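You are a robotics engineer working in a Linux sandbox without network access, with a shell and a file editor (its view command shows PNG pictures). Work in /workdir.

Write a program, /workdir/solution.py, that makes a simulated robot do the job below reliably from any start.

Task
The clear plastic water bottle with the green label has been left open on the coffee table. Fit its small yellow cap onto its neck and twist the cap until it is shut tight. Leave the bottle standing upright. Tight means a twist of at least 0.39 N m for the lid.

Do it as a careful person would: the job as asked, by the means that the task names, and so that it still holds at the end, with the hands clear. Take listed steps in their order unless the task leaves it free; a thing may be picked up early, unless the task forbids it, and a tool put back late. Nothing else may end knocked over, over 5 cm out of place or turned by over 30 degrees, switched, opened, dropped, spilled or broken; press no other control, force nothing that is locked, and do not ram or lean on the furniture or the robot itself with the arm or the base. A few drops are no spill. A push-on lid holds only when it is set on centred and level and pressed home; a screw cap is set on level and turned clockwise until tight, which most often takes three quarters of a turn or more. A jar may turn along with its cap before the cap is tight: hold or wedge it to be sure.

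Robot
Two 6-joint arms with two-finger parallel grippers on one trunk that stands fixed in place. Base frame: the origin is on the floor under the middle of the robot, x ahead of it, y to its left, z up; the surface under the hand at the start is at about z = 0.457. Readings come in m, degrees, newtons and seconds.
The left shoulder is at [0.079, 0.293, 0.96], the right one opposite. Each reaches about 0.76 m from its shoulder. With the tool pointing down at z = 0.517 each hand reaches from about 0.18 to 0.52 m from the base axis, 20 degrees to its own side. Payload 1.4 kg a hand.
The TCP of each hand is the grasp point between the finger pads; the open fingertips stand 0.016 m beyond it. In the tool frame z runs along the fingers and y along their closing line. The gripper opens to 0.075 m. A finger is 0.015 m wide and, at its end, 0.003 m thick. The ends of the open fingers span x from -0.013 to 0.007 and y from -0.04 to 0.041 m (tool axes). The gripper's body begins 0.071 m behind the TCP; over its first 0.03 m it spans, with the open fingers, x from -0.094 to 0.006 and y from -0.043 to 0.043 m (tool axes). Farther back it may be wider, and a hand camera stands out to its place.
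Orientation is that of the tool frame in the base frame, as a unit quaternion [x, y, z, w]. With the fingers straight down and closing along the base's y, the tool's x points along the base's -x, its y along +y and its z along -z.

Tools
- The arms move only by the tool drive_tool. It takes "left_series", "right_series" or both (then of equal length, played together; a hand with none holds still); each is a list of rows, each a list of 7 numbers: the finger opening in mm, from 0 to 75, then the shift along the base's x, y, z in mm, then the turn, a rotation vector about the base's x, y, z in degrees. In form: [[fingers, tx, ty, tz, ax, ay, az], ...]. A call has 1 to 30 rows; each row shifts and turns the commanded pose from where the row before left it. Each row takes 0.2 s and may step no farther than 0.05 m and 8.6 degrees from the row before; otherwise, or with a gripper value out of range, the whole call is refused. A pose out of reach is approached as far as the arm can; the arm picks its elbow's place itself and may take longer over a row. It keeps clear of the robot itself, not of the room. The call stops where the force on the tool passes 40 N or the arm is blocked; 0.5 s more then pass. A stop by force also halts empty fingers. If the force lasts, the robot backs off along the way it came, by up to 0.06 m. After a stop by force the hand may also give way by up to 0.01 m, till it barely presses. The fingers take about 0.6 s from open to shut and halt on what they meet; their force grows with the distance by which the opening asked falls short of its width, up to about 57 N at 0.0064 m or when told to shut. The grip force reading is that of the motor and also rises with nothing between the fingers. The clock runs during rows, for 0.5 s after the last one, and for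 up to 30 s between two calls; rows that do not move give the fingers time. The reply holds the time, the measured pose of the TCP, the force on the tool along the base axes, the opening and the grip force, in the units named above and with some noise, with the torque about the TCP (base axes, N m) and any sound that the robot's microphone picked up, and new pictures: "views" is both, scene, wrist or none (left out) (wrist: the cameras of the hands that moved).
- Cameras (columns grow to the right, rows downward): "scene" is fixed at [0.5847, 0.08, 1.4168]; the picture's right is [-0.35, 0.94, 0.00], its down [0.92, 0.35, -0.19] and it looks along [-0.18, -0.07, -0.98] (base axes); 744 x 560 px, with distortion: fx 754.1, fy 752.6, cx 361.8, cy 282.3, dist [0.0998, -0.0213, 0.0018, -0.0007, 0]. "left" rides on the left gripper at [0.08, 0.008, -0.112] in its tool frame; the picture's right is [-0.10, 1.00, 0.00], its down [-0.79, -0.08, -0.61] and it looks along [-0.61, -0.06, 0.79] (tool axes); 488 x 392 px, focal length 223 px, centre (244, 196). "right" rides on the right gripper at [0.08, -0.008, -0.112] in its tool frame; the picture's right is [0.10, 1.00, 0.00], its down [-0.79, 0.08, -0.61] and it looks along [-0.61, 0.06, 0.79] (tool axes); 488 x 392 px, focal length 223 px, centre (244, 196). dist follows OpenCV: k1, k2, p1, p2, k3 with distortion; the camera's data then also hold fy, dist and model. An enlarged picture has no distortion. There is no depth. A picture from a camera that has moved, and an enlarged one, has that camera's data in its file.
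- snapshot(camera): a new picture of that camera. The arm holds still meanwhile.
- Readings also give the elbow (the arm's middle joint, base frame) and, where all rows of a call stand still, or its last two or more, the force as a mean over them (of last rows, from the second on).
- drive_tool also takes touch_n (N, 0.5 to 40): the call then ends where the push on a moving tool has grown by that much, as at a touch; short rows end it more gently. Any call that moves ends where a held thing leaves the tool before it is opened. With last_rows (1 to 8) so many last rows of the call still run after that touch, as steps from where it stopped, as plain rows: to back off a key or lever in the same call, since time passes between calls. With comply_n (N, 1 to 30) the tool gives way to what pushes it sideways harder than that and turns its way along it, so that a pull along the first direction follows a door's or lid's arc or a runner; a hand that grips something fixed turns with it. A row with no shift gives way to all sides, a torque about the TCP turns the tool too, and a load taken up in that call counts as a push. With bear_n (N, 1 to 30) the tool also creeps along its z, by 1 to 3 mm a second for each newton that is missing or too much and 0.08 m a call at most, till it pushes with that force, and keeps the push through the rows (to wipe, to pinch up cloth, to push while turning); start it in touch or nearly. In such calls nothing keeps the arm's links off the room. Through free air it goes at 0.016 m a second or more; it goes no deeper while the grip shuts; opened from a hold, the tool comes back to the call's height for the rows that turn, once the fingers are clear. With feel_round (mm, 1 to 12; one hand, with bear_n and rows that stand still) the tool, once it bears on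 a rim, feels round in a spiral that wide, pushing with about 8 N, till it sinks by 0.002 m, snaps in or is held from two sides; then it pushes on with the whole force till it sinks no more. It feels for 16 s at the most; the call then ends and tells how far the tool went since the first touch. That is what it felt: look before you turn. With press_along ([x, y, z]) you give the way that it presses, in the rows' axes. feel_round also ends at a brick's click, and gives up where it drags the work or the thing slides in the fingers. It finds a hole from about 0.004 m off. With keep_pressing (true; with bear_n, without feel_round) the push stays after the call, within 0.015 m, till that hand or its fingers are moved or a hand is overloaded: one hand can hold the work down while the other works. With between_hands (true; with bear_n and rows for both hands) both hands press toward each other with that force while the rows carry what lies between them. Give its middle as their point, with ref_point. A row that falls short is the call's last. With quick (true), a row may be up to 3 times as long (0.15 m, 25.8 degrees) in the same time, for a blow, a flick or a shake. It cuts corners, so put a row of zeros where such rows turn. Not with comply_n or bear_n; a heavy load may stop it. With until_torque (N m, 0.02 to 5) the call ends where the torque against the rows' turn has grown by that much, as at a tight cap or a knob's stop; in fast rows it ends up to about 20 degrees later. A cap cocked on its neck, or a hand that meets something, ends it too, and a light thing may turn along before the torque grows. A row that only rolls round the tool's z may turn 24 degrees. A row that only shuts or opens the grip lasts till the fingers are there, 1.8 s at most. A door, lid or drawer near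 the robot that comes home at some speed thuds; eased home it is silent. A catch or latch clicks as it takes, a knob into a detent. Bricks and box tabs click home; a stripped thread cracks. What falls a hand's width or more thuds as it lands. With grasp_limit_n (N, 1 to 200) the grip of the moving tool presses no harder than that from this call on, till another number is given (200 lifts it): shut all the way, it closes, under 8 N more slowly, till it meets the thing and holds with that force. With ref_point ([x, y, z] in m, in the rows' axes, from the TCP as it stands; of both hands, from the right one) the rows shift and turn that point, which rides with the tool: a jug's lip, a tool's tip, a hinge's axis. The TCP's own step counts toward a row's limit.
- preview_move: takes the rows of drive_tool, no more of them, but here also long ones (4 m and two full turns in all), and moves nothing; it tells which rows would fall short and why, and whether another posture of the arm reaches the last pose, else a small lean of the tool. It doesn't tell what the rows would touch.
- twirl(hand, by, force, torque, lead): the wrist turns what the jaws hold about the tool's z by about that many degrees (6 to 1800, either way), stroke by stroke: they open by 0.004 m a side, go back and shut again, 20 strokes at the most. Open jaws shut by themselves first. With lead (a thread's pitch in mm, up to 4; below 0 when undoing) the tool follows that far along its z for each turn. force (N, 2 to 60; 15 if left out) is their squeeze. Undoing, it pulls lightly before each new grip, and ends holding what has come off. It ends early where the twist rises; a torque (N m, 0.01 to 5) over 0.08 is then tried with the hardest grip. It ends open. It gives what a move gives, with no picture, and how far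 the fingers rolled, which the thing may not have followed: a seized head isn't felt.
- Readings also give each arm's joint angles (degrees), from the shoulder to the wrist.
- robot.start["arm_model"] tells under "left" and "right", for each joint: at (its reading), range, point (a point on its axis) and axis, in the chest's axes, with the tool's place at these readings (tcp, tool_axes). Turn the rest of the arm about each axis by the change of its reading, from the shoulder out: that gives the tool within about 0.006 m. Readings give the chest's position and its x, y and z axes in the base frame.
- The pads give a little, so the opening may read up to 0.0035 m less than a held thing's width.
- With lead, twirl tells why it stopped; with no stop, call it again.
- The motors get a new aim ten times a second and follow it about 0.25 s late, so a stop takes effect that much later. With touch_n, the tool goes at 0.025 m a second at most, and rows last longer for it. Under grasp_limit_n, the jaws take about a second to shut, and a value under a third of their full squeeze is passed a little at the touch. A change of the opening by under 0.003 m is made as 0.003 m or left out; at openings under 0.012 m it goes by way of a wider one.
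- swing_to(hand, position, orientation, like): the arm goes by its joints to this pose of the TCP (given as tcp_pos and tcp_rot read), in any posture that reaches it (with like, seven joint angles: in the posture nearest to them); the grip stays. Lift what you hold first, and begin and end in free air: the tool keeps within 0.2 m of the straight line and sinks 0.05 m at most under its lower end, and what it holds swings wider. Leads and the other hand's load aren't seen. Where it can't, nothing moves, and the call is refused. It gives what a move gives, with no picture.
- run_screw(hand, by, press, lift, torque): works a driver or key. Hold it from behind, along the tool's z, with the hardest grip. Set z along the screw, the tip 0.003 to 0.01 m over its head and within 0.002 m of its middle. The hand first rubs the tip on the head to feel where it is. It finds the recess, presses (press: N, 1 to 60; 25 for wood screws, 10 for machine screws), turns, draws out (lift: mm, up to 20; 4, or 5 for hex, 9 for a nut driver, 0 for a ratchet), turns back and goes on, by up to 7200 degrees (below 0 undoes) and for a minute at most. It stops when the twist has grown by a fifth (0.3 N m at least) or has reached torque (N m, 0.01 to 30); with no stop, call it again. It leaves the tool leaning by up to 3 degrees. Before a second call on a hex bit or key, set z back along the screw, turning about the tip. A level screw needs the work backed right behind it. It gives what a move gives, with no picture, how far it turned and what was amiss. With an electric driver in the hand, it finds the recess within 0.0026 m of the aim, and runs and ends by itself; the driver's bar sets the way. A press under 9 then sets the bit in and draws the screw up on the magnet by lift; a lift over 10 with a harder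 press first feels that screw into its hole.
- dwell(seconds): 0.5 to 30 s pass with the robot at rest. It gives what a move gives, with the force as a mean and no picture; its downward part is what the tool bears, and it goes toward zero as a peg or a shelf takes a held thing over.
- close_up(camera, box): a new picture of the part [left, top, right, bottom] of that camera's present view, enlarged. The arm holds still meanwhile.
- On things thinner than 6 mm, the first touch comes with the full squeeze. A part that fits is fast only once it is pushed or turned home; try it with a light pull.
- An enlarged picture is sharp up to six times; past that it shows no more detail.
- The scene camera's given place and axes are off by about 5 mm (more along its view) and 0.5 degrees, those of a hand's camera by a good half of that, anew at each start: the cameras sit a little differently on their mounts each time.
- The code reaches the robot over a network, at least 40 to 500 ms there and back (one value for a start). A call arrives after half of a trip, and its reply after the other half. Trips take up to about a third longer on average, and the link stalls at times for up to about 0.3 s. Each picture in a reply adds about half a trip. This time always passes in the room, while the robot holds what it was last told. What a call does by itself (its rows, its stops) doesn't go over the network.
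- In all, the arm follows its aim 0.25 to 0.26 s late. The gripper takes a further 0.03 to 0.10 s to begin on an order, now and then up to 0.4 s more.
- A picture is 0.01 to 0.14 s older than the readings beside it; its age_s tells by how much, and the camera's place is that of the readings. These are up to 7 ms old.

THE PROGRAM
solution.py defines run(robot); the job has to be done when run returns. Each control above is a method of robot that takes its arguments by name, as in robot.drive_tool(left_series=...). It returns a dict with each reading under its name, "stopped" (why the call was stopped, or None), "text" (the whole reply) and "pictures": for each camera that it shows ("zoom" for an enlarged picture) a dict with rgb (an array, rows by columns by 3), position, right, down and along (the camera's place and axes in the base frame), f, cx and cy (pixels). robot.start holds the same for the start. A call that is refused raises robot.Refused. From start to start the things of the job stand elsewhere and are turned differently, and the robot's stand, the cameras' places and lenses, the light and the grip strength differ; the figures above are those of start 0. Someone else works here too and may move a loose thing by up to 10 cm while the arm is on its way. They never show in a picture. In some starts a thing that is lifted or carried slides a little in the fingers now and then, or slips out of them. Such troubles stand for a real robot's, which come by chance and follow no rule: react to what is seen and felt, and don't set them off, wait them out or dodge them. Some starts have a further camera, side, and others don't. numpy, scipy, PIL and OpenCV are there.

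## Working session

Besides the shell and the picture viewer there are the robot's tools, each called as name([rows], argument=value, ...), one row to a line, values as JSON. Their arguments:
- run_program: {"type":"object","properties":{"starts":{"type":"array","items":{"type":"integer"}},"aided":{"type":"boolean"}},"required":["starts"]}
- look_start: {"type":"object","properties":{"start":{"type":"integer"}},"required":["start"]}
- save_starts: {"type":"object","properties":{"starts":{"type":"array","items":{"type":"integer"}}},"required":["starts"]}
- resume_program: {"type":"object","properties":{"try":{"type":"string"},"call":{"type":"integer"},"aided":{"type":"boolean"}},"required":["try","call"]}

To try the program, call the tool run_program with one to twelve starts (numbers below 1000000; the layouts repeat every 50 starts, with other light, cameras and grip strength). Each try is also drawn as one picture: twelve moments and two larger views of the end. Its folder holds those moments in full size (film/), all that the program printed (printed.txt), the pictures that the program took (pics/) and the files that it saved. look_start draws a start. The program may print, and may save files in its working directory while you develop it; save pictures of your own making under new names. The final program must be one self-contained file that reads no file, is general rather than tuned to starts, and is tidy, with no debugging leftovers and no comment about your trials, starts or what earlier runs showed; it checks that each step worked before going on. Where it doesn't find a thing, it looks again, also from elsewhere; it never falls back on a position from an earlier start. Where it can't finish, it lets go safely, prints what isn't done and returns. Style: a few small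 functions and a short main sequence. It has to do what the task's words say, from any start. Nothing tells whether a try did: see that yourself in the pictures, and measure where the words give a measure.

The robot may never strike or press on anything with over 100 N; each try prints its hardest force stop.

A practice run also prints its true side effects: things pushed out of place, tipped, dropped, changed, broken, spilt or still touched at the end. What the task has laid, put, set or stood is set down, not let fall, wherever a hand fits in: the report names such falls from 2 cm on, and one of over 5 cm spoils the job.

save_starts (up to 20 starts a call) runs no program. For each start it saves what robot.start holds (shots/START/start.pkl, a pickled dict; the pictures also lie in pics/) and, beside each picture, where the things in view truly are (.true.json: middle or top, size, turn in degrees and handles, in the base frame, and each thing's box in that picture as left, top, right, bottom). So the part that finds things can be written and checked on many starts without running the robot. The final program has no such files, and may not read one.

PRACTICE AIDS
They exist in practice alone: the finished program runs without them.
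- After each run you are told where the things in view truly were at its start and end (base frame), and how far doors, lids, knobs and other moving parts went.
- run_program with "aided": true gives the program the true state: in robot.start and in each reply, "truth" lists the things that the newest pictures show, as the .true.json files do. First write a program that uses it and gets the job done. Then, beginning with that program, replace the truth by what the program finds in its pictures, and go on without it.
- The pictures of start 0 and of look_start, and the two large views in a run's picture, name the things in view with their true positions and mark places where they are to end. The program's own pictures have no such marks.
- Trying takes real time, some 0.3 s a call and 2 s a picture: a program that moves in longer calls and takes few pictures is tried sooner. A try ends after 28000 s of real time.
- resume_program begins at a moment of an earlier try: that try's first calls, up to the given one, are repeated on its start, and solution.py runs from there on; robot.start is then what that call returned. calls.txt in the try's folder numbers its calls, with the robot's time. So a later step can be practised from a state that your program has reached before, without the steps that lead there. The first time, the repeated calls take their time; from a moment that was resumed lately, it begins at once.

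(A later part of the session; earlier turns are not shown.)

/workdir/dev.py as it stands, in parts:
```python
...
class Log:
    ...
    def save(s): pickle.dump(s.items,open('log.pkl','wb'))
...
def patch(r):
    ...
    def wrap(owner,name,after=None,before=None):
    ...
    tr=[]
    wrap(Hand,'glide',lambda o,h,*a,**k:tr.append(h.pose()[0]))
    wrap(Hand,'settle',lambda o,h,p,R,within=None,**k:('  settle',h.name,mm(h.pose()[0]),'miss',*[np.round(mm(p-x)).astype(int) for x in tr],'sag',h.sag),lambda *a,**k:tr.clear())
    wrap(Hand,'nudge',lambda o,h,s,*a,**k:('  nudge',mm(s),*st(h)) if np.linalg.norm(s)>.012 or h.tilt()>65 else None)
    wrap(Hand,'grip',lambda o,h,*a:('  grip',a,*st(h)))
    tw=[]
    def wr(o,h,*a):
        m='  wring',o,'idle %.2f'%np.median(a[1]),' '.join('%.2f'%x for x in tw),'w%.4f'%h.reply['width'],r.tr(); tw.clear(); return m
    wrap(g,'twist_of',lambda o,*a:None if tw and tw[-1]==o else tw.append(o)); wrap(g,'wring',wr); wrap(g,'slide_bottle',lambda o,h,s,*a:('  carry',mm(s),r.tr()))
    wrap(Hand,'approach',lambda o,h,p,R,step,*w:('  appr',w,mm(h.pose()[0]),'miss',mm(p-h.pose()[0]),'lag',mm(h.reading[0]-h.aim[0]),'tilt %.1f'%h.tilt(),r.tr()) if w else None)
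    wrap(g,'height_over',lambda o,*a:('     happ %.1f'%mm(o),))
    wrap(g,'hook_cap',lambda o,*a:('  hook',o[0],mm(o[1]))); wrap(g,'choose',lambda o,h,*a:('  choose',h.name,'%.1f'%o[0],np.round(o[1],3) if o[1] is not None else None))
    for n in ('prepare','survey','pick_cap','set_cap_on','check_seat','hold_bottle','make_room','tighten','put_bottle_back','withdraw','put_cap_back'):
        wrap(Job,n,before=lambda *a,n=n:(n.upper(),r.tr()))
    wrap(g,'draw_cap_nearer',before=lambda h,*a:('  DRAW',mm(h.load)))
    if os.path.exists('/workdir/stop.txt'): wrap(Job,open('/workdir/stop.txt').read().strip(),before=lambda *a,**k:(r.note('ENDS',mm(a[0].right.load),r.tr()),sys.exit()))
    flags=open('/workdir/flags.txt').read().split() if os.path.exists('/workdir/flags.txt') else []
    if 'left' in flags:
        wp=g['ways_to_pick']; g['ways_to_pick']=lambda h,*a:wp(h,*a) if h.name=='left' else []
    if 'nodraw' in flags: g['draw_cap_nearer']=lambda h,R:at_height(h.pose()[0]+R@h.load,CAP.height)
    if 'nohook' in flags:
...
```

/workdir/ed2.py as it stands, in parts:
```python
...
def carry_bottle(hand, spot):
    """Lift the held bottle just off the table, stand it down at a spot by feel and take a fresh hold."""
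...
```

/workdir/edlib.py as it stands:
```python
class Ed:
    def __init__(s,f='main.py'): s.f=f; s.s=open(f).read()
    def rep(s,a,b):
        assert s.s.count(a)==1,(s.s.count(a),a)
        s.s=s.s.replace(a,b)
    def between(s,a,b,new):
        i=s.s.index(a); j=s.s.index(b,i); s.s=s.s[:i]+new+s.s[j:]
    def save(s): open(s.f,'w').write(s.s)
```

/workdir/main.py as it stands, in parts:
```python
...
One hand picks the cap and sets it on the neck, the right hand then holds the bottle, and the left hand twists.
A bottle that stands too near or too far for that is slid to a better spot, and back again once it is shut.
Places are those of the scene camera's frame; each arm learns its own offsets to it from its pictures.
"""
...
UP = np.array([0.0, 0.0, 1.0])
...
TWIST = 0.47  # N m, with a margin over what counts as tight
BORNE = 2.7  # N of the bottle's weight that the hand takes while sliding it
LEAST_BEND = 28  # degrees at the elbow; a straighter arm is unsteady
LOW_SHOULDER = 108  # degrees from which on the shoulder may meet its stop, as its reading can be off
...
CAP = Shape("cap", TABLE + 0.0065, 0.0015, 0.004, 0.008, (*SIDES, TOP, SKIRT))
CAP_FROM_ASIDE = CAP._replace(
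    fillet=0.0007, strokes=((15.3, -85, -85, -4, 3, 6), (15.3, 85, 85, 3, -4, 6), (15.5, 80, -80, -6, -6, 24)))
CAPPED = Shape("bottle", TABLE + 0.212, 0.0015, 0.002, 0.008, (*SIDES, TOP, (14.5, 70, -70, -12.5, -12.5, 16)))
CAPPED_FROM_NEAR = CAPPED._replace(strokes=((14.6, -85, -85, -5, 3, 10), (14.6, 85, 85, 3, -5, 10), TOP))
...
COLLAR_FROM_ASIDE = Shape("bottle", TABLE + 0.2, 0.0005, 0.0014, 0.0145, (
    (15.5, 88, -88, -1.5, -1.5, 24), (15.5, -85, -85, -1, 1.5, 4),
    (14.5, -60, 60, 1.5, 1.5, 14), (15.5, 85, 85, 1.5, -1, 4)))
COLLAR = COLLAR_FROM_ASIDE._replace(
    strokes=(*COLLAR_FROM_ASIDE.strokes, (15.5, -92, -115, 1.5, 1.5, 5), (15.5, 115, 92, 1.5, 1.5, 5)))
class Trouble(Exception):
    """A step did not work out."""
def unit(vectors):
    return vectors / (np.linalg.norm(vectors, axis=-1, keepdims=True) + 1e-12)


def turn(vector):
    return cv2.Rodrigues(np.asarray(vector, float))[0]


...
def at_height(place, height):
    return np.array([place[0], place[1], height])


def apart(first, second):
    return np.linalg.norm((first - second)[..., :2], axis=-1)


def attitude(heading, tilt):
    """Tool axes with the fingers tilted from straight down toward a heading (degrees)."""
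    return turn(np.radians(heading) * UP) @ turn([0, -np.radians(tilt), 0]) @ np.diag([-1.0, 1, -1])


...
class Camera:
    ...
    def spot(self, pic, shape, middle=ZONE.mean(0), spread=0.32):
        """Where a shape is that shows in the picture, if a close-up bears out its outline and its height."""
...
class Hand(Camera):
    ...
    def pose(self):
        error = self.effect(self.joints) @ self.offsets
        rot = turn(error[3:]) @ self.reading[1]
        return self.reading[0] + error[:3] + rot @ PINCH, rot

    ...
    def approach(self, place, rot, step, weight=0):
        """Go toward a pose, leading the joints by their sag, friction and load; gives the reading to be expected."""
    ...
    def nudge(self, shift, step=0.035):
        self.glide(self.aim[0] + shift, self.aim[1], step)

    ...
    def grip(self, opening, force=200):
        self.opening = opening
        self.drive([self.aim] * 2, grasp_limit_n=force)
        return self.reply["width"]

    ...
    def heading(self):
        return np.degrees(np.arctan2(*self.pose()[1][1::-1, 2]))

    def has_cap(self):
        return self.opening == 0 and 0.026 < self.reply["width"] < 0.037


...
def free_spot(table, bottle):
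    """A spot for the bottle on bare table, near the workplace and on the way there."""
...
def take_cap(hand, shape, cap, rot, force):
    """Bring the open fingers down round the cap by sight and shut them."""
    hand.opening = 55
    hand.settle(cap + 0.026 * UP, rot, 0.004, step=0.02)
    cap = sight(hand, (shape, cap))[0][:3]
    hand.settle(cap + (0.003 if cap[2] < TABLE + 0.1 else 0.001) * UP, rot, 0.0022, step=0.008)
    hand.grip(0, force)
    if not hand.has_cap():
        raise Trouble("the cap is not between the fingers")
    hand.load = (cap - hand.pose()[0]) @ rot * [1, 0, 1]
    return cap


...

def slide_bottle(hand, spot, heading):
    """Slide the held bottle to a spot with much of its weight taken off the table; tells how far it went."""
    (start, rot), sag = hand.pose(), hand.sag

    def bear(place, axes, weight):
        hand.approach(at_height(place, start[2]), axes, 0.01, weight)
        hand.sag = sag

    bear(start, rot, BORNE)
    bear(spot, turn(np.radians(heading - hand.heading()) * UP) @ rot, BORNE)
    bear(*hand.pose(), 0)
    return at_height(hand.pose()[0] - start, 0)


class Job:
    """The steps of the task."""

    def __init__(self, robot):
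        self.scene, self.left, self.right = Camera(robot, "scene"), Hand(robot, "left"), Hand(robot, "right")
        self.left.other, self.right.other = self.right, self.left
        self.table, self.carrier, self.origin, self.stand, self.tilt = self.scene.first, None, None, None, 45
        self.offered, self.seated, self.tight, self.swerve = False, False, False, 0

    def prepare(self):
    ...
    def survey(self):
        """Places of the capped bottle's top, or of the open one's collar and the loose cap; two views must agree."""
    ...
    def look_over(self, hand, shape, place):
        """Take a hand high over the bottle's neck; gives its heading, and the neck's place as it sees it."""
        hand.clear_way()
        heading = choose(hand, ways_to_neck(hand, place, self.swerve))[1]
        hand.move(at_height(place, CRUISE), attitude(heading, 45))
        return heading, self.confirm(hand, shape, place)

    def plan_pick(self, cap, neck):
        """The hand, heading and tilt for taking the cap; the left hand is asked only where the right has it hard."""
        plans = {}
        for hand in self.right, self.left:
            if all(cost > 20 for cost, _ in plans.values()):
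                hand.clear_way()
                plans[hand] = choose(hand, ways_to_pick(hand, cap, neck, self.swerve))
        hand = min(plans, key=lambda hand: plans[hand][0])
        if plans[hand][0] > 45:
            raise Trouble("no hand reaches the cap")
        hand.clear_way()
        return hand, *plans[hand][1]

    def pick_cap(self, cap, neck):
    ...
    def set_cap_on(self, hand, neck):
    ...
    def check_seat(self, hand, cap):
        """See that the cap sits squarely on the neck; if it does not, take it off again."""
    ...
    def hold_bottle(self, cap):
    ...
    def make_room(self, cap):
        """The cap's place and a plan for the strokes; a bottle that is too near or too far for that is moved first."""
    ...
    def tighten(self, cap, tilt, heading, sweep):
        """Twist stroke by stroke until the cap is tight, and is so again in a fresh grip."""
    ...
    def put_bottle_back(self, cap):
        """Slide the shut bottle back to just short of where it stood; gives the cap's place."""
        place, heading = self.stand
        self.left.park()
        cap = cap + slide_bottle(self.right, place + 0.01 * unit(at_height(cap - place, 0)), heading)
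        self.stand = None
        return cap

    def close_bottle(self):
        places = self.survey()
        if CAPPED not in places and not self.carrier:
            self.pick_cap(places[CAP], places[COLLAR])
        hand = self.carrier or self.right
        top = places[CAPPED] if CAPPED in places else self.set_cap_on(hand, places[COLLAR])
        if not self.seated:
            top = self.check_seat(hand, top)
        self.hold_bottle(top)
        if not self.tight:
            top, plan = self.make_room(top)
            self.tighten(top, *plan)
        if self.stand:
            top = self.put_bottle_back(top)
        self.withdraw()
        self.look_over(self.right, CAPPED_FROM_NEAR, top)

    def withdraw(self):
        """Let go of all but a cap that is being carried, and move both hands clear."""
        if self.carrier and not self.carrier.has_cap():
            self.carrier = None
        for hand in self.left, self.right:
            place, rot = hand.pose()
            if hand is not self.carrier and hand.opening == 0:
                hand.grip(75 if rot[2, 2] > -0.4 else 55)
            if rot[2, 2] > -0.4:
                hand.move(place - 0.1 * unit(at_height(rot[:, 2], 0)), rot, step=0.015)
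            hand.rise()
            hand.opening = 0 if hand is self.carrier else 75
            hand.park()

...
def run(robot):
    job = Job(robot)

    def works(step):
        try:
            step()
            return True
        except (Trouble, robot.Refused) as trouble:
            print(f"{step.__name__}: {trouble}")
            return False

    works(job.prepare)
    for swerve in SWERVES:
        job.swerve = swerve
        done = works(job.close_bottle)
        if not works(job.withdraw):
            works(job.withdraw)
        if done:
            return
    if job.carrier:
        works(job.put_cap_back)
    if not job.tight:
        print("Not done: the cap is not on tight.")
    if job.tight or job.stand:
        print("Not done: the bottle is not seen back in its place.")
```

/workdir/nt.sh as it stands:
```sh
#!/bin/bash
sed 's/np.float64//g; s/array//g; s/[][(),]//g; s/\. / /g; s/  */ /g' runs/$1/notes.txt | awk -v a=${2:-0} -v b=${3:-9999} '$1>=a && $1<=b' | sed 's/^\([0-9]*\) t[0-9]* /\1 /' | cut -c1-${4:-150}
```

```bash
cd /workdir && cat > ed7.py <<'E'
from edlib import Ed
e=Ed()
e.rep('''A bottle that stands too near or too far for that is slid to a better spot, and back again once it is shut.
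''','''A bottle that stands too near or too far for that is moved to a better spot, and back again once it is shut.
''')
e.rep('''BORNE = 2.7  # N of the bottle's weight that the hand takes while sliding it
''','''WEIGHT, BORNE = 4.5, 2.7  # N: the bottle's weight, and the part of it that the hand takes while sliding it
LONG_REACH = 0.63  # m from its shoulder up to which the right hand works on the bottle
''')
e.rep('''        raise Trouble("the cap is not between the fingers")
''','''        raise Trouble(f"the {shape.name} is not between the fingers")
''')
e.rep('''"""Bring the open fingers down round the cap by sight and shut them."""''','''"""Bring the open fingers down round the cap, or the bottle's neck, by sight and shut them."""''')
e.between('def slide_bottle','class Job:','''def shift_bottle(hand, spot, heading, weight=BORNE, lift=0):
    """Take the held bottle to a spot, sliding it or at some height, and stand it there; tells how far it went."""
    (start, rot), sag = hand.pose(), hand.sag

    def bear(place, axes, load, height):
        hand.approach(at_height(place, start[2] + height), axes, 0.01, load)
        hand.sag = sag

    bear(start, rot, weight, lift)
    bear(spot, turn(np.radians(heading - hand.heading()) * UP) @ rot, weight, lift)
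    bear(*hand.pose(), 0, 0)
    return at_height(hand.pose()[0] - start, 0)


''')
e.s=e.s.replace('slide_bottle(','shift_bottle(')
e.rep('''        self.offered, self.seated, self.tight, self.swerve = False, False, False, 0
''','''        self.offered, self.seated, self.tight, self.swerve, self.far_stand = False, False, False, 0, None
''')
e.rep('''    def plan_pick(self''','''    def carry_bottle(self, top, spot):
        """Lift the bottle by its top with the left hand, just clear of the table, and stand it on a spot."""
        from_above, from_aside = (CAPPED_FROM_NEAR, CAP_FROM_ASIDE) if self.tight else (COLLAR, COLLAR_FROM_ASIDE)
        hand, (heading, top) = self.left, self.look_over(self.left, from_above, top)
        top = take_cap(hand, from_aside, top, attitude(heading, 45), 48)
        top = top + shift_bottle(hand, spot + hand.pose()[0] - top, hand.heading(), WEIGHT, 0.012)
        hand.grip(55)
        hand.nudge(0.03 * UP, step=0.015)
        return top

    def fetch_bottle(self, neck):
        """The neck's place, after a bottle that stands beyond the right hand's reach has been brought nearer."""
        if apart(neck, self.right.pivots[0]) < LONG_REACH or self.carrier is self.left:
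            return neck
        self.far_stand = neck if self.far_stand is None else self.far_stand
        return self.carry_bottle(neck, free_spot(self.table, neck))

    def plan_pick(self''')
e.between('    def close_bottle','    def withdraw','''    def fit_cap(self, places):
        """Put the cap on the neck, unless it is there; gives its place."""
        if CAPPED in places:
            return places[CAPPED] if self.seated else self.check_seat(self.right, places[CAPPED])
        neck = self.fetch_bottle(places[COLLAR])
        if not self.carrier:
            self.pick_cap(places[CAP], neck)
        hand = self.carrier
        return self.check_seat(hand, self.set_cap_on(hand, neck))

    def close_bottle(self):
        top = self.fit_cap(self.survey())
        if self.stand or not self.tight:
            self.hold_bottle(top)
        if not self.tight:
            top, plan = self.make_room(top)
            self.tighten(top, *plan)
        if self.stand:
            top = self.put_bottle_back(top)
        self.withdraw()
        if self.far_stand is not None:
            top = self.carry_bottle(top, self.far_stand + 0.01 * unit(at_height(top - self.far_stand, 0)))
        self.look_over(self.right if self.far_stand is None else self.left, CAPPED_FROM_NEAR, top)

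''')
e.rep("    if job.tight or job.stand:\n","    if job.tight or job.stand or job.far_stand is not None:\n")
e.save()
d=Ed('dev.py')
d.rep("wrap(g,'slide_bottle',","wrap(g,'shift_bottle',")
d.rep("'prepare','survey',","'prepare','survey','carry_bottle',")
d.save()
E
python3 ed7.py && awk 'length>120' main.py; cat main.py dev.py > solution.py && python3 -c "import solution" && cat sm.py | head -40
```

```text
# one-paragraph summary per run
import sys,glob,re,pickle,numpy as np
for d in sorted(glob.glob(f'runs/{sys.argv[1]}_start*'),key=lambda d:int(d.split('start')[1])):
    try: L=open(d+'/notes.txt').read().split('\n')
    except: print(d,'no notes'); continue
    out=[]; y0=None
    def rel(l):
        y=re.findall(r' y(-?\d+)',l); return int(y[0])-int(y[1]) if len(y)==2 else 0
    for l in L:
        w=l.split()
        if len(w)<3: continue
        if w[2]=='SET_CAP_ON': y0=None
        if w[2]=='HOLD_BOTTLE' and y0 is None: y0=rel(l)
        t=re.sub(r'[][(),]|np.float64|array','',l).split()
        if w[2] in('SURVEY','PICK_CAP','SET_CAP_ON','CHECK_SEAT','HOLD_BOTTLE','MAKE_ROOM','TIGHTEN','PUT_BOTTLE_BACK','WITHDRAW','PUT_CAP_BACK'): out.append(w[2][:2]+w[0])
        elif w[2]=='hook': out.append('h'+w[3][0])
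        elif w[2]=='choose' and float(t[4])>2: out.append('c('+' '.join('%.3g'%float(x) for x in t[4:] if x!='None')+')')
        elif w[2]=='PRINT': out.append('!'+w[0]+' '+' '.join(w[4:])[:50]+'!')
        elif w[2]=='STOP' and 'torque grew' not in l: out.append('STOP'+w[0]+':'+' '.join(w[3:])[:60])
        elif w[2]=='TEXT':
            m=re.search(r'\(row \d+: ([^;]+); short by ([\d.]+)',l); x='T:'+(m[1][8:]+' '+m[2] if m else ' '.join(w[3:])[:70])
            if not out or out[-1][:14]!=x[:14]: out.append(x+'@'+w[0])
        elif w[2]=='wring':
            v=l.split(' w0')[0].split()[5:]; out.append('W'+w[3][0]+'%d:'%(len(v)-1)+'/'.join(x.replace('0.','.') for x in v[-2:]))
        elif w[2] in('DRAW','ENDS'): out.append(' '.join(t[2:6]))
        elif w[2]=='carry': out.append('CARRY')
        elif w[2]=='END': out.insert(0,'[%s %s turned %s]'%(w[1],' '.join(t[5:8]+t[9:10]+t[-1:]),(y0-rel(l))%360 if y0 is not None else None))
    print(d.split('start')[1]+':',' '.join(out)[:int(sys.argv[2]) if len(sys.argv)>2 else 600])
```

run_program(starts=[33], aided=true)

```text
start 33: the program ran to its end; ended at 313 s after 158 calls; force stops 0; side effects: none; picture: runs/053_start33/film.png
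truly, at the start (base frame, m): water bottle middle [0.472, 0.252, 0.563], turned 137.0 degrees; cologne pump middle [0.416, 0.333, 0.621], slid to -0.0 (shut 0.0, open 0.014); lemon cologne bottle middle [0.424, 0.325, 0.526], turned -135.0 degrees; lid middle [0.552, -0.014, 0.463], turned -135.0 degrees; backgammon checker middle [0.188, 0.369, 0.469], turned -135.0 degrees; backgammon checker middle [0.163, 0.344, 0.469], turned -135.0 degrees; turkish delight middle [0.554, 0.455, 0.478], turned -119.0 degrees; turkish delight middle [0.533, 0.477, 0.478], turned -135.0 degrees; turkish delight middle [0.576, 0.434, 0.478], turned -103.0 degrees
truly, at the end (base frame, m): water bottle middle [0.473, 0.251, 0.563], turned 137.0 degrees; cologne pump middle [0.416, 0.333, 0.621], slid to -0.0 (shut 0.0, open 0.014); lemon cologne bottle middle [0.424, 0.325, 0.526], turned -135.0 degrees; backgammon checker middle [0.188, 0.369, 0.469], turned -135.0 degrees; backgammon checker middle [0.163, 0.344, 0.469], turned -135.0 degrees
truly, parts that move: cologne pump slides from 0 (shut) to 14 (open) mm: -0 at the start, -0 to -0 on the way, -0 at the end; television remote channel three key slides from 0 (shut) to 3 (open) mm: -0 at the start, -0 to -0 on the way, -0 at the end; television remote channel four key slides from 0 (shut) to 3 (open) mm: -0 at the start, -0 to -0 on the way, -0 at the end; television remote channel one key slides from 0 (shut) to 3 (open) mm: -0 at the start, -0 to -0 on the way, -0 at the end; television remote softer key slides from 0 (shut) to 3 (open) mm: -0 at the start, -0 to -0 on the way, -0 at the end; television remote channel two key slides from 0 (shut) to 3 (open) mm: -0 at the start, -0 to -0 on the way, -0 at the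 end; television remote last channel key slides from 0 (shut) to 3 (open) mm: -0 at the start, -0 to -0 on the way, -0 at the end; television remote louder key slides from 0 (shut) to 3 (open) mm: -0 at the start, -0 to -0 on the way, -0 at the end
close_bottle: the bottle is not between the fingers
close_bottle: the bottle is not between the fingers
close_bottle: the bottle is not between the fingers
close_bottle: the bottle is not between the fingers
close_bottle: the bottle is not between the fingers
close_bottle: the bottle is not between the fingers
close_bottle: the bottle is not between the fingers
close_bottle: the bottle is not between the fingers
Not done: the cap is not on tight.
Not done: the bottle is not seen back in its place.
```

```bash
cd /workdir; ./nt.sh 053_start33 0 50 190
```

```text
0 PREPARE | lid 552 -14 463 y-135 t0 bot 472 252 563 y137 t0
0 fingers 3.3 4.3 -1.4 q0.69
0 grain -3.4 -0.6 -1.6 0.5 0.7 -0.3 sd 0.9 0.6 0.6
1 fingers 2 1.3 1.7 q0.79
1 grain -9.3 -3.6 -8.8 2.7 -1 3 sd 0.5 0.8 0.5
4 fingers 1.1 0.4 -0.9 q0.69
4 grain 1.5 -0.4 -1.6 -0.2 0.3 -0.2 sd 0.7 0.7 0.5
4 SURVEY | lid 552 -14 463 y-135 t0 bot 472 252 563 y137 t0
6 measure bottle ok 466.3 252.3 657.4 d -0.7 -0.7 0.4 lean 0 -0 q0.65 l0.87 | lid 552 -14 463 y-135 t0 bot 472 252 563 y137 t0
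7 measure cap ok 549.1 -18.2 430.1 d 5.6 -7.2 -33.4 lean -0 -0 q0.90 l1.00 | lid 552 -14 463 y-135 t0 bot 472 252 563 y137 t0
9 fingers 0.5 0.1 -0.8 q0.76
9 grain 3.8 -0.9 -1 -0.3 0.1 0.1 sd 0.5 0.6 0.4
10 measure bottle ok 468.8 258 651.9 d 3.3 2 -5.1 lean 0 0 q0.76 l0.84 | lid 552 -14 463 y-135 t0 bot 472 252 563 y137 t0
11 measure cap ok 553.3 -10.5 449.8 d 8.3 -2.5 -13.7 lean 0 0 q0.83 l1.00 | lid 552 -14 463 y-135 t0 bot 472 252 563 y137 t0
11 CARRY_BOTTLE | lid 552 -14 463 y-135 t0 bot 472 252 563 y137 t0
13 choose left 0.0 -6.632
15 fingers -0.4 0.1 -0.3 q0.76
15 grain -0.1 3.3 -2 -0.1 0.2 0 sd 1.1 1.1 1.1
16 measure bottle ok 469.5 251.4 652.6 d 3.2 -0.9 -4.4 lean 0 -0 q0.85 l0.92 | lid 552 -14 463 y-135 t0 bot 472 252 563 y137 t0
17 settle left 472.5 251.6 680.6 miss -3 0 -2 sag -0.1 0.1 -0.1 -0.2 -0.2 0 
19 settle left 469.1 252.1 653.3 miss 1 0 1 sag 0 -0 -0.2 0.1 -0.1 0 
20 grip 0 48 left 471.6 252.1 654.2 lag 0.8 0.5 2.8 F -1.2 -0.5 2.1 w 0.0256 48.1
20 PRINT close_bottle: the bottle is not between the fingers
20 WITHDRAW | lid 552 -14 463 y-135 t0 bot 472 251 564 y137 t0
21 grip 55 left 471.6 252 654.2 lag 0.8 0.4 2.8 F -1.6 -0.7 1.9 w 0.0547 0.0
22 nudge 0 0 92.8 left 470.1 252.5 742.8 lag -0.8 0.9 -1.1 F 3.2 -0.3 -3.6 w 0.0547 0.0
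23 SURVEY | lid 552 -14 463 y-135 t0 bot 472 252 563 y137 t0
25 measure bottle ok 466.4 251.9 659.3 d -0.6 -1.1 2.3 lean 0 -0 q0.66 l0.80 | lid 552 -14 463 y-135 t0 bot 472 252 563 y137 t0
26 measure cap ok 549.1 -18.2 430.2 d 5.6 -7.2 -33.3 lean -0 -0 q0.90 l1.00 | lid 552 -14 463 y-135 t0 bot 472 252 563 y137 t0
28 fingers 0.4 -0.1 -0.5 q0.73
28 grain 1.1 -0.3 -0.7 -0.1 0.1 0 sd 0.5 0.6 0.4
29 measure bottle ok 468.8 257.1 652.1 d 4.8 1.1 -4.9 lean 0 0 q0.76 l0.81 | lid 552 -14 463 y-135 t0 bot 472 252 563 y137 t0
30 measure cap ok 553.3 -11 450 d 8.3 -1.5 -13.5 lean 0 0 q0.83 l1.00 | lid 552 -14 463 y-135 t0 bot 472 252 563 y137 t0
30 CARRY_BOTTLE | lid 552 -14 463 y-135 t0 bot 472 252 563 y137 t0
32 choose left 0.0 -6.736
34 fingers -0.4 0.1 -0.2 q0.79
34 grain -1 2.1 -1 -0.2 0.1 0 sd 1.1 1 1 
35 measure bottle ok 469.3 251.6 652.2 d 4.4 -1.4 -4.8 lean 0 -0 q0.86 l0.90 | lid 552 -14 463 y-135 t0 bot 472 252 563 y137 t0
36 settle left 471.1 252.1 679.5 miss -2 0 -1 sag 0.2 0.2 0 -0.8 0.3 0.3
38 settle left 469.5 251.5 652.6 miss 0 1 1 sag 0.2 -0 0.1 -0.6 0.3 0.3
39 grip 0 48 left 471.9 251.6 653.9 lag 0.8 0.7 2 F -1.4 1.3 3.1 w 0.0256 48.0
39 PRINT close_bottle: the bottle is not between the fingers
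39 WITHDRAW | lid 552 -14 463 y-135 t0 bot 472 252 564 y137 t0
40 grip 55 left 472.4 251.7 654 lag 1.3 0.8 2.1 F -0.1 0.8 1.9 w 0.0547 0.0
41 nudge 0 0 93 left 471.9 251.4 742.1 lag 0.6 0.6 -2.5 F 2.3 0.5 -2.3 w 0.0547 0.1
42 SURVEY | lid 552 -14 463 y-135 t0 bot 472 252 563 y137 t0
44 measure bottle ok 466.4 252.1 657.6 d -0.6 -0.9 0.6 lean 0 -0 q0.66 l0.81 | lid 552 -14 463 y-135 t0 bot 472 252 563 y137 t0
45 measure cap ok 549.1 -18.3 429.9 d 5.6 -7.3 -33.6 lean -0 -0 q0.90 l1.00 | lid 552 -14 463 y-135 t0 bot 472 252 563 y137 t0
47 fingers 0.3 -0.1 -0.2 q0.73
47 grain 0.7 -0.4 0.1 -0.1 0.1 -0 sd 0.5 0.6 0.4
48 measure bottle ok 469 257.1 651.8 d 3.5 4.1 -5.2 lean 0 0 q0.80 l0.88 | lid 552 -14 463 y-135 t0 bot 472 252 563 y137 t0
49 measure cap ok 553.5 -11 449.7 d 8.5 -1.5 -13.8 lean 0 0 q0.83 l1.00 | lid 552 -14 463 y-135 t0 bot 472 252 563 y137 t0
49 CARRY_BOTTLE | lid 552 -14 463 y-135 t0 bot 472 252 563 y137 t0
```

```bash
cd /workdir && sed -i 's/0.026 < self.reply\["width"\] < 0.037/0.023 < self.reply["width"] < 0.037/' main.py && grep -n '0.023 <' main.py && sed -i "s/'PUT_CAP_BACK'): out/'PUT_CAP_BACK','CARRY_BOTTLE'): out/" sm.py && cat main.py dev.py > solution.py
```

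```text
514:        return self.opening == 0 and 0.023 < self.reply["width"] < 0.037
```

run_program(starts=[33], aided=true)

```text
start 33: the program ran to its end; ended at 256 s after 153 calls; force stops 0; side effects: none; picture: runs/054_start33/film.png
truly, at the start (base frame, m): water bottle middle [0.472, 0.252, 0.563], turned 137.0 degrees; cologne pump middle [0.416, 0.333, 0.621], slid to -0.0 (shut 0.0, open 0.014); lemon cologne bottle middle [0.424, 0.325, 0.526], turned -135.0 degrees; lid middle [0.552, -0.014, 0.463], turned -135.0 degrees; backgammon checker middle [0.188, 0.369, 0.469], turned -135.0 degrees; backgammon checker middle [0.163, 0.344, 0.469], turned -135.0 degrees; turkish delight middle [0.554, 0.455, 0.478], turned -119.0 degrees; turkish delight middle [0.533, 0.477, 0.478], turned -135.0 degrees; turkish delight middle [0.576, 0.434, 0.478], turned -103.0 degrees
truly, at the end (base frame, m): water bottle middle [0.446, 0.249, 0.563], turned 132.0 degrees; lid middle [0.446, 0.249, 0.667], turned -25.0 degrees; cologne pump middle [0.416, 0.333, 0.621], slid to -0.0 (shut 0.0, open 0.014); lemon cologne bottle middle [0.424, 0.325, 0.526], turned -135.0 degrees; backgammon checker middle [0.188, 0.369, 0.469], turned -135.0 degrees; backgammon checker middle [0.163, 0.344, 0.469], turned -135.0 degrees
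truly, parts that move: cologne pump slides from 0 (shut) to 14 (open) mm: -0 at the start, -0 to -0 on the way, -0 at the end; television remote channel three key slides from 0 (shut) to 3 (open) mm: -0 at the start, -0 to -0 on the way, -0 at the end; television remote channel four key slides from 0 (shut) to 3 (open) mm: -0 at the start, -0 to -0 on the way, -0 at the end; television remote channel one key slides from 0 (shut) to 3 (open) mm: -0 at the start, -0 to -0 on the way, -0 at the end; television remote softer key slides from 0 (shut) to 3 (open) mm: -0 at the start, -0 to -0 on the way, -0 at the end; television remote channel two key slides from 0 (shut) to 3 (open) mm: -0 at the start, -0 to -0 on the way, -0 at the end; television remote last channel key slides from 0 (shut) to 3 (open) mm: -0 at the start, -0 to -0 on the way, -0 at the end; television remote louder key slides from 0 (shut) to 3 (open) mm: -0 at the start, -0 to -0 on the way, -0 at the end
```

```bash
cd /workdir && python3 sm.py 054; ./nt.sh 054_start33 11 32 190; echo ...; ./nt.sh 054_start33 132 160 190
```

```text
33: [t255 446 249 667 t0 t0 turned 261] SU4 CA11 CARRY PI25 SE37 hT CH59 HO60 MA72 TI73 WF13:.09/.06 WT11:.52/.67 WT2:.56/.68 WI126 CA132 CARRY WI151
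11 measure cap ok 553.1 -10.5 450.1 d 8.1 -2.5 -13.4 lean 0 0 q0.82 l1.00 | lid 552 -14 463 y-135 t0 bot 472 252 563 y137 t0
11 CARRY_BOTTLE | lid 552 -14 463 y-135 t0 bot 472 252 563 y137 t0
13 choose left 0.0 -6.616
15 fingers -0.3 0.1 -0.8 q0.73
15 grain 0.1 3.3 -1.8 -0.1 0.3 0 sd 1.1 1 1.1
16 measure bottle ok 469.6 251.3 652.7 d 4.7 -1.1 -4.3 lean 0 -0 q0.86 l0.94 | lid 552 -14 463 y-135 t0 bot 472 252 563 y137 t0
17 settle left 470.4 251.7 678.9 miss -1 0 0 sag 0.1 0.1 -0.1 -0.5 0.4 0.1
19 settle left 470.2 252 654 miss 0 0 0 sag 0.1 0.1 -0 -0.5 0.4 0.1
20 grip 0 48 left 470.7 251.7 653.9 lag -0.6 -0.1 1.7 F -0.9 -0.3 2.1 w 0.0258 47.2
21 appr 4.5 470.5 252.1 664.2 miss 0.2 -0.5 1.6 lag -23.7 3.3 -25.2 tilt 45.3 | lid 552 -14 463 y-135 t0 bot 471 252 573 y137 t0
22 appr 4.5 444.8 100.1 666.9 miss -2 -0.5 -1 lag -16.7 11.4 -16 tilt 45.7 | lid 552 -14 463 y-135 t0 bot 447 102 576 y137 t1
23 appr 0 443.8 104.1 654.4 miss 1 -4 -0.5 lag -1.5 4.1 3.1 tilt 45.8 | lid 552 -14 463 y-135 t0 bot 441 107 564 y135 t3
23 carry 442.8 99.6 457.5 | lid 552 -14 463 y-135 t0 bot 441 107 564 y135 t3
24 grip 55 left 444.2 104.6 654.8 lag -1.1 4.6 3.5 F -0.3 0.4 -0.2 w 0.0545 0.1
25 nudge 0 0 30 left 445.6 101.6 677.8 lag 0.3 1.7 -3.4 F 1.6 -0.5 -3.2 w 0.0545 0.1
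25 PICK_CAP | lid 552 -14 463 y-135 t0 bot 437 109 563 y135 t0
26 nudge 0 0 69.2 left 446.4 101.5 747.1 lag 1 1.7 -3.1 F 1.8 -1.0 -2.7 w 0.0545 0.0
28 choose right 0.0 30.9 45 
31 grain -0.2 -5.6 5 -0.5 -0.5 0.5 sd 0.7 0.8 0.6
32 measure cap ok 548.9 -7.5 456.9 d 6.9 3.1 -6.6 lean 0 -0 q0.67 l0.89 | lid 552 -14 463 y-135 t0 bot 437 109 563 y135 t0
...
132 CARRY_BOTTLE | lid 438 106 667 y-25 t0 bot 438 106 563 y131 t0
133 choose left 0.0 -26.395
135 fingers -0.2 -0 -1.3 q0.71
135 grain 0.5 -1.2 1.1 0.6 0.2 0.2 sd 0.9 1.3 1 
136 measure bottle ok 439.4 102.9 661 d 9.6 -6.7 -8 lean -0 -0 q0.70 l1.00 | lid 438 106 667 y-25 t0 bot 438 106 563 y131 t0
138 settle left 439 104.1 686 miss -4 2 -4 0 -1 1 sag 0.3 0.1 -0.3 -0.3 0.3 0.3
140 settle left 446.7 100.8 661.3 miss 0 1 -1 sag 0.2 0.3 -0.4 -0.2 0.3 0.3
141 grip 0 48 left 448 100.2 661.5 lag -0.8 -0.3 3.9 F -1.0 0.5 2.6 w 0.0295 47.3
142 appr 4.5 448.7 98.8 672.7 miss -0.7 1.4 0.8 lag -21.1 10.6 -25.1 tilt 45.7 | lid 438 106 677 y-25 t0 bot 438 107 573 y131 t0
143 appr 4.5 467.1 241.4 675.5 miss -2.5 0.5 -2 lag -22.2 2.4 -20.6 tilt 46.4 | lid 457 246 680 y-25 t1 bot 458 246 576 y132 t1
144 appr 0 466.2 240.8 662.1 miss 0.9 0.6 -0.6 lag -1.9 -0 4.7 tilt 46.0 | lid 457 246 668 y-25 t3 bot 452 248 565 y132 t3
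144 carry 464.6 241.9 659.6 | lid 457 246 668 y-25 t3 bot 452 248 565 y132 t3
145 grip 55 left 466.3 240.5 662.5 lag -1.8 -0.3 5.1 F -0.3 0.1 0.1 w 0.0555 0.0
146 nudge 0 0 30 left 466.5 240.6 684.7 lag -1.7 -0.2 -2.5 F 1.0 -0.4 -4.2 w 0.0555 0.1
147 nudge 0 0 62.3 left 466.3 241.3 743.4 lag -1.7 0.5 -5.5 F -1.2 -1.0 -2.9 w 0.0555 0.1
148 choose left 0.0 -8.131
150 grain 0.3 2 -0.2 -0.3 0.3 -0.1 sd 1 1 1.
151 measure bottle ok 443.9 249.1 662.8 d 3.6 -1.5 -6.2 lean 0 -0 q0.82 l1.00 | lid 446 249 667 y-25 t0 bot 446 249 563 y132 t0
151 WITHDRAW | lid 446 249 667 y-25 t0 bot 446 249 563 y132 t0
153 END | lid 446 249 667 y-25 t0 bot 446 249 563 y132 t0
```

```bash
cd /workdir && cat > ed8.py <<'E'
from edlib import Ed
e=Ed()
e.rep('''    bear(*hand.pose(), 0, 0)
''','''    if lift:
        bear(spot, rot, weight, 0)
    bear(*hand.pose(), 0, 0)
''')
e.rep('''        from_above, from_aside = (CAPPED_FROM_NEAR, CAP_FROM_ASIDE) if self.tight else (COLLAR, COLLAR_FROM_ASIDE)
        hand, (heading, top) = self.left, self.look_over(self.left, from_above, top)
        top = take_cap(hand, from_aside, top, attitude(heading, 45), 48)
''','''        hand = self.left
        heading, top = self.look_over(hand, CAPPED_FROM_NEAR if self.tight else COLLAR, top)
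        top = take_cap(hand, CAPPED_FROM_NEAR if self.tight else COLLAR_FROM_ASIDE, top, attitude(heading, 45), 48)
''')
e.save()
E
python3 ed8.py && awk 'length>120' main.py; cat main.py dev.py > solution.py && python3 -c "import solution"
```

```text
(no output)
```

run_program(starts=[83,50,64], aided=true)

```text
start 83: the program ran to its end; ended at 222 s after 150 calls; force stops 0; side effects: none; picture: runs/055_start83/film.png
truly, at the start (base frame, m): water bottle middle [0.472, 0.252, 0.563], turned 137.0 degrees; cologne pump middle [0.416, 0.333, 0.621], slid to -0.0 (shut 0.0, open 0.014); lemon cologne bottle middle [0.424, 0.325, 0.526], turned -135.0 degrees; backgammon checker middle [0.188, 0.369, 0.469], turned -135.0 degrees; backgammon checker middle [0.163, 0.344, 0.469], turned -135.0 degrees; die middle [0.237, 0.52, 0.471], turned -80.0 degrees; turkish delight middle [0.533, 0.477, 0.478], turned -135.0 degrees; turkish delight middle [0.554, 0.455, 0.478], turned -119.0 degrees; turkish delight middle [0.576, 0.434, 0.478], turned -103.0 degrees
truly, at the end (base frame, m): water bottle middle [0.465, 0.247, 0.563], turned 125.0 degrees; lid middle [0.465, 0.247, 0.667], turned -34.0 degrees; cologne pump middle [0.416, 0.333, 0.621], slid to -0.0 (shut 0.0, open 0.014); lemon cologne bottle middle [0.424, 0.325, 0.526], turned -135.0 degrees; backgammon checker middle [0.188, 0.369, 0.469], turned -135.0 degrees; backgammon checker middle [0.163, 0.344, 0.469], turned -135.0 degrees; die middle [0.237, 0.52, 0.471], turned -80.0 degrees
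truly, parts that move: cologne pump slides from 0 (shut) to 14 (open) mm: -0 at the start, -0 to -0 on the way, -0 at the end; television remote channel three key slides from 0 (shut) to 3 (open) mm: -0 at the start, -0 to -0 on the way, -0 at the end; television remote channel four key slides from 0 (shut) to 3 (open) mm: -0 at the start, -0 to -0 on the way, -0 at the end; television remote channel one key slides from 0 (shut) to 3 (open) mm: -0 at the start, -0 to -0 on the way, -0 at the end; television remote softer key slides from 0 (shut) to 3 (open) mm: -0 at the start, -0 to -0 on the way, -0 at the end; television remote channel two key slides from 0 (shut) to 3 (open) mm: -0 at the start, -0 to -0 on the way, -0 at the end; television remote last channel key slides from 0 (shut) to 3 (open) mm: -0 at the start, -0 to -0 on the way, -0 at the end; television remote next channel key slides from 0 (shut) to 3 (open) mm: -0 at the start, -0 to -0 on the way, -0 at the end

start 50: the program ran to its end; ended at 218 s after 151 calls; force stops 0; side effects: none; picture: runs/055_start50/film.png
truly, at the start (base frame, m): water bottle middle [0.564, 0.136, 0.563], turned 72.0 degrees; cologne pump middle [0.451, 0.298, 0.621], slid to -0.0 (shut 0.0, open 0.014); lemon cologne bottle middle [0.46, 0.29, 0.526], turned -135.0 degrees; backgammon checker middle [0.224, 0.334, 0.469], turned -135.0 degrees; backgammon checker middle [0.199, 0.309, 0.469], turned -135.0 degrees
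truly, at the end (base frame, m): water bottle middle [0.551, 0.132, 0.563], turned 70.0 degrees; cologne pump middle [0.451, 0.298, 0.621], slid to -0.0 (shut 0.0, open 0.014); lid middle [0.551, 0.132, 0.667], turned -20.0 degrees; lemon cologne bottle middle [0.46, 0.29, 0.526], turned -135.0 degrees; backgammon checker middle [0.224, 0.334, 0.469], turned -135.0 degrees; backgammon checker middle [0.199, 0.309, 0.469], turned -135.0 degrees; die middle [0.272, 0.484, 0.471], turned -80.0 degrees; die middle [0.269, 0.523, 0.471], turned -115.0 degrees; backgammon case middle [0.266, 0.512, 0.471], turned -45.0 degrees
truly, parts that move: cologne pump slides from 0 (shut) to 14 (open) mm: -0 at the start, -0 to -0 on the way, -0 at the end; television remote channel three key slides from 0 (shut) to 3 (open) mm: -0 at the start, -0 to -0 on the way, -0 at the end; television remote channel four key slides from 0 (shut) to 3 (open) mm: -0 at the start, -0 to -0 on the way, -0 at the end; television remote channel one key slides from 0 (shut) to 3 (open) mm: -0 at the start, -0 to -0 on the way, -0 at the end; television remote channel two key slides from 0 (shut) to 3 (open) mm: -0 at the start, -0 to -0 on the way, -0 at the end; television remote softer key slides from 0 (shut) to 3 (open) mm: -0 at the start, -0 to -0 on the way, -0 at the end; television remote last channel key slides from 0 (shut) to 3 (open) mm: -0 at the start, -0 to -0 on the way, -0 at the end; television remote louder key slides from 0 (shut) to 3 (open) mm: -0 at the start, -0 to -0 on the way, -0 at the end

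start 64: the program ran to its end; ended at 219 s after 154 calls; force stops 0; side effects: none; picture: runs/055_start64/film.png
truly, at the start (base frame, m): water bottle middle [0.47, 0.207, 0.563], turned -21.0 degrees; cologne pump middle [0.381, 0.369, 0.621], slid to -0.0 (shut 0.0, open 0.014); lemon cologne bottle middle [0.389, 0.361, 0.526], turned -135.0 degrees; lid middle [0.516, 0.021, 0.463], turned -135.0 degrees; television remote channel three key middle [0.588, 0.238, 0.477], slid to -0.0 (shut 0.0, open 0.003)
truly, at the end (base frame, m): water bottle middle [0.463, 0.201, 0.563], turned -23.0 degrees; cologne pump middle [0.381, 0.369, 0.621], slid to -0.0 (shut 0.0, open 0.014); lid middle [0.463, 0.201, 0.667], turned -28.0 degrees; lemon cologne bottle middle [0.389, 0.361, 0.526], turned -135.0 degrees; backgammon checker middle [0.153, 0.405, 0.469], turned -135.0 degrees; backgammon checker middle [0.128, 0.38, 0.469], turned -135.0 degrees
truly, parts that move: cologne pump slides from 0 (shut) to 14 (open) mm: -0 at the start, -0 to -0 on the way, -0 at the end; television remote channel three key slides from 0 (shut) to 3 (open) mm: -0 at the start, -0 to -0 on the way, -0 at the end; television remote channel four key slides from 0 (shut) to 3 (open) mm: -0 at the start, -0 to -0 on the way, -0 at the end; television remote channel one key slides from 0 (shut) to 3 (open) mm: -0 at the start, -0 to -0 on the way, -0 at the end; television remote channel two key slides from 0 (shut) to 3 (open) mm: -0 at the start, -0 to -0 on the way, -0 at the end; television remote softer key slides from 0 (shut) to 3 (open) mm: -0 at the start, -0 to -0 on the way, -0 at the end; television remote last channel key slides from 0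 (shut) to 3 (open) mm: -0 at the start, -0 to -0 on the way, -0 at the end; television remote louder key slides from 0 (shut) to 3 (open) mm: -0 at the start, -0 to -0 on the way, -0 at the end
```

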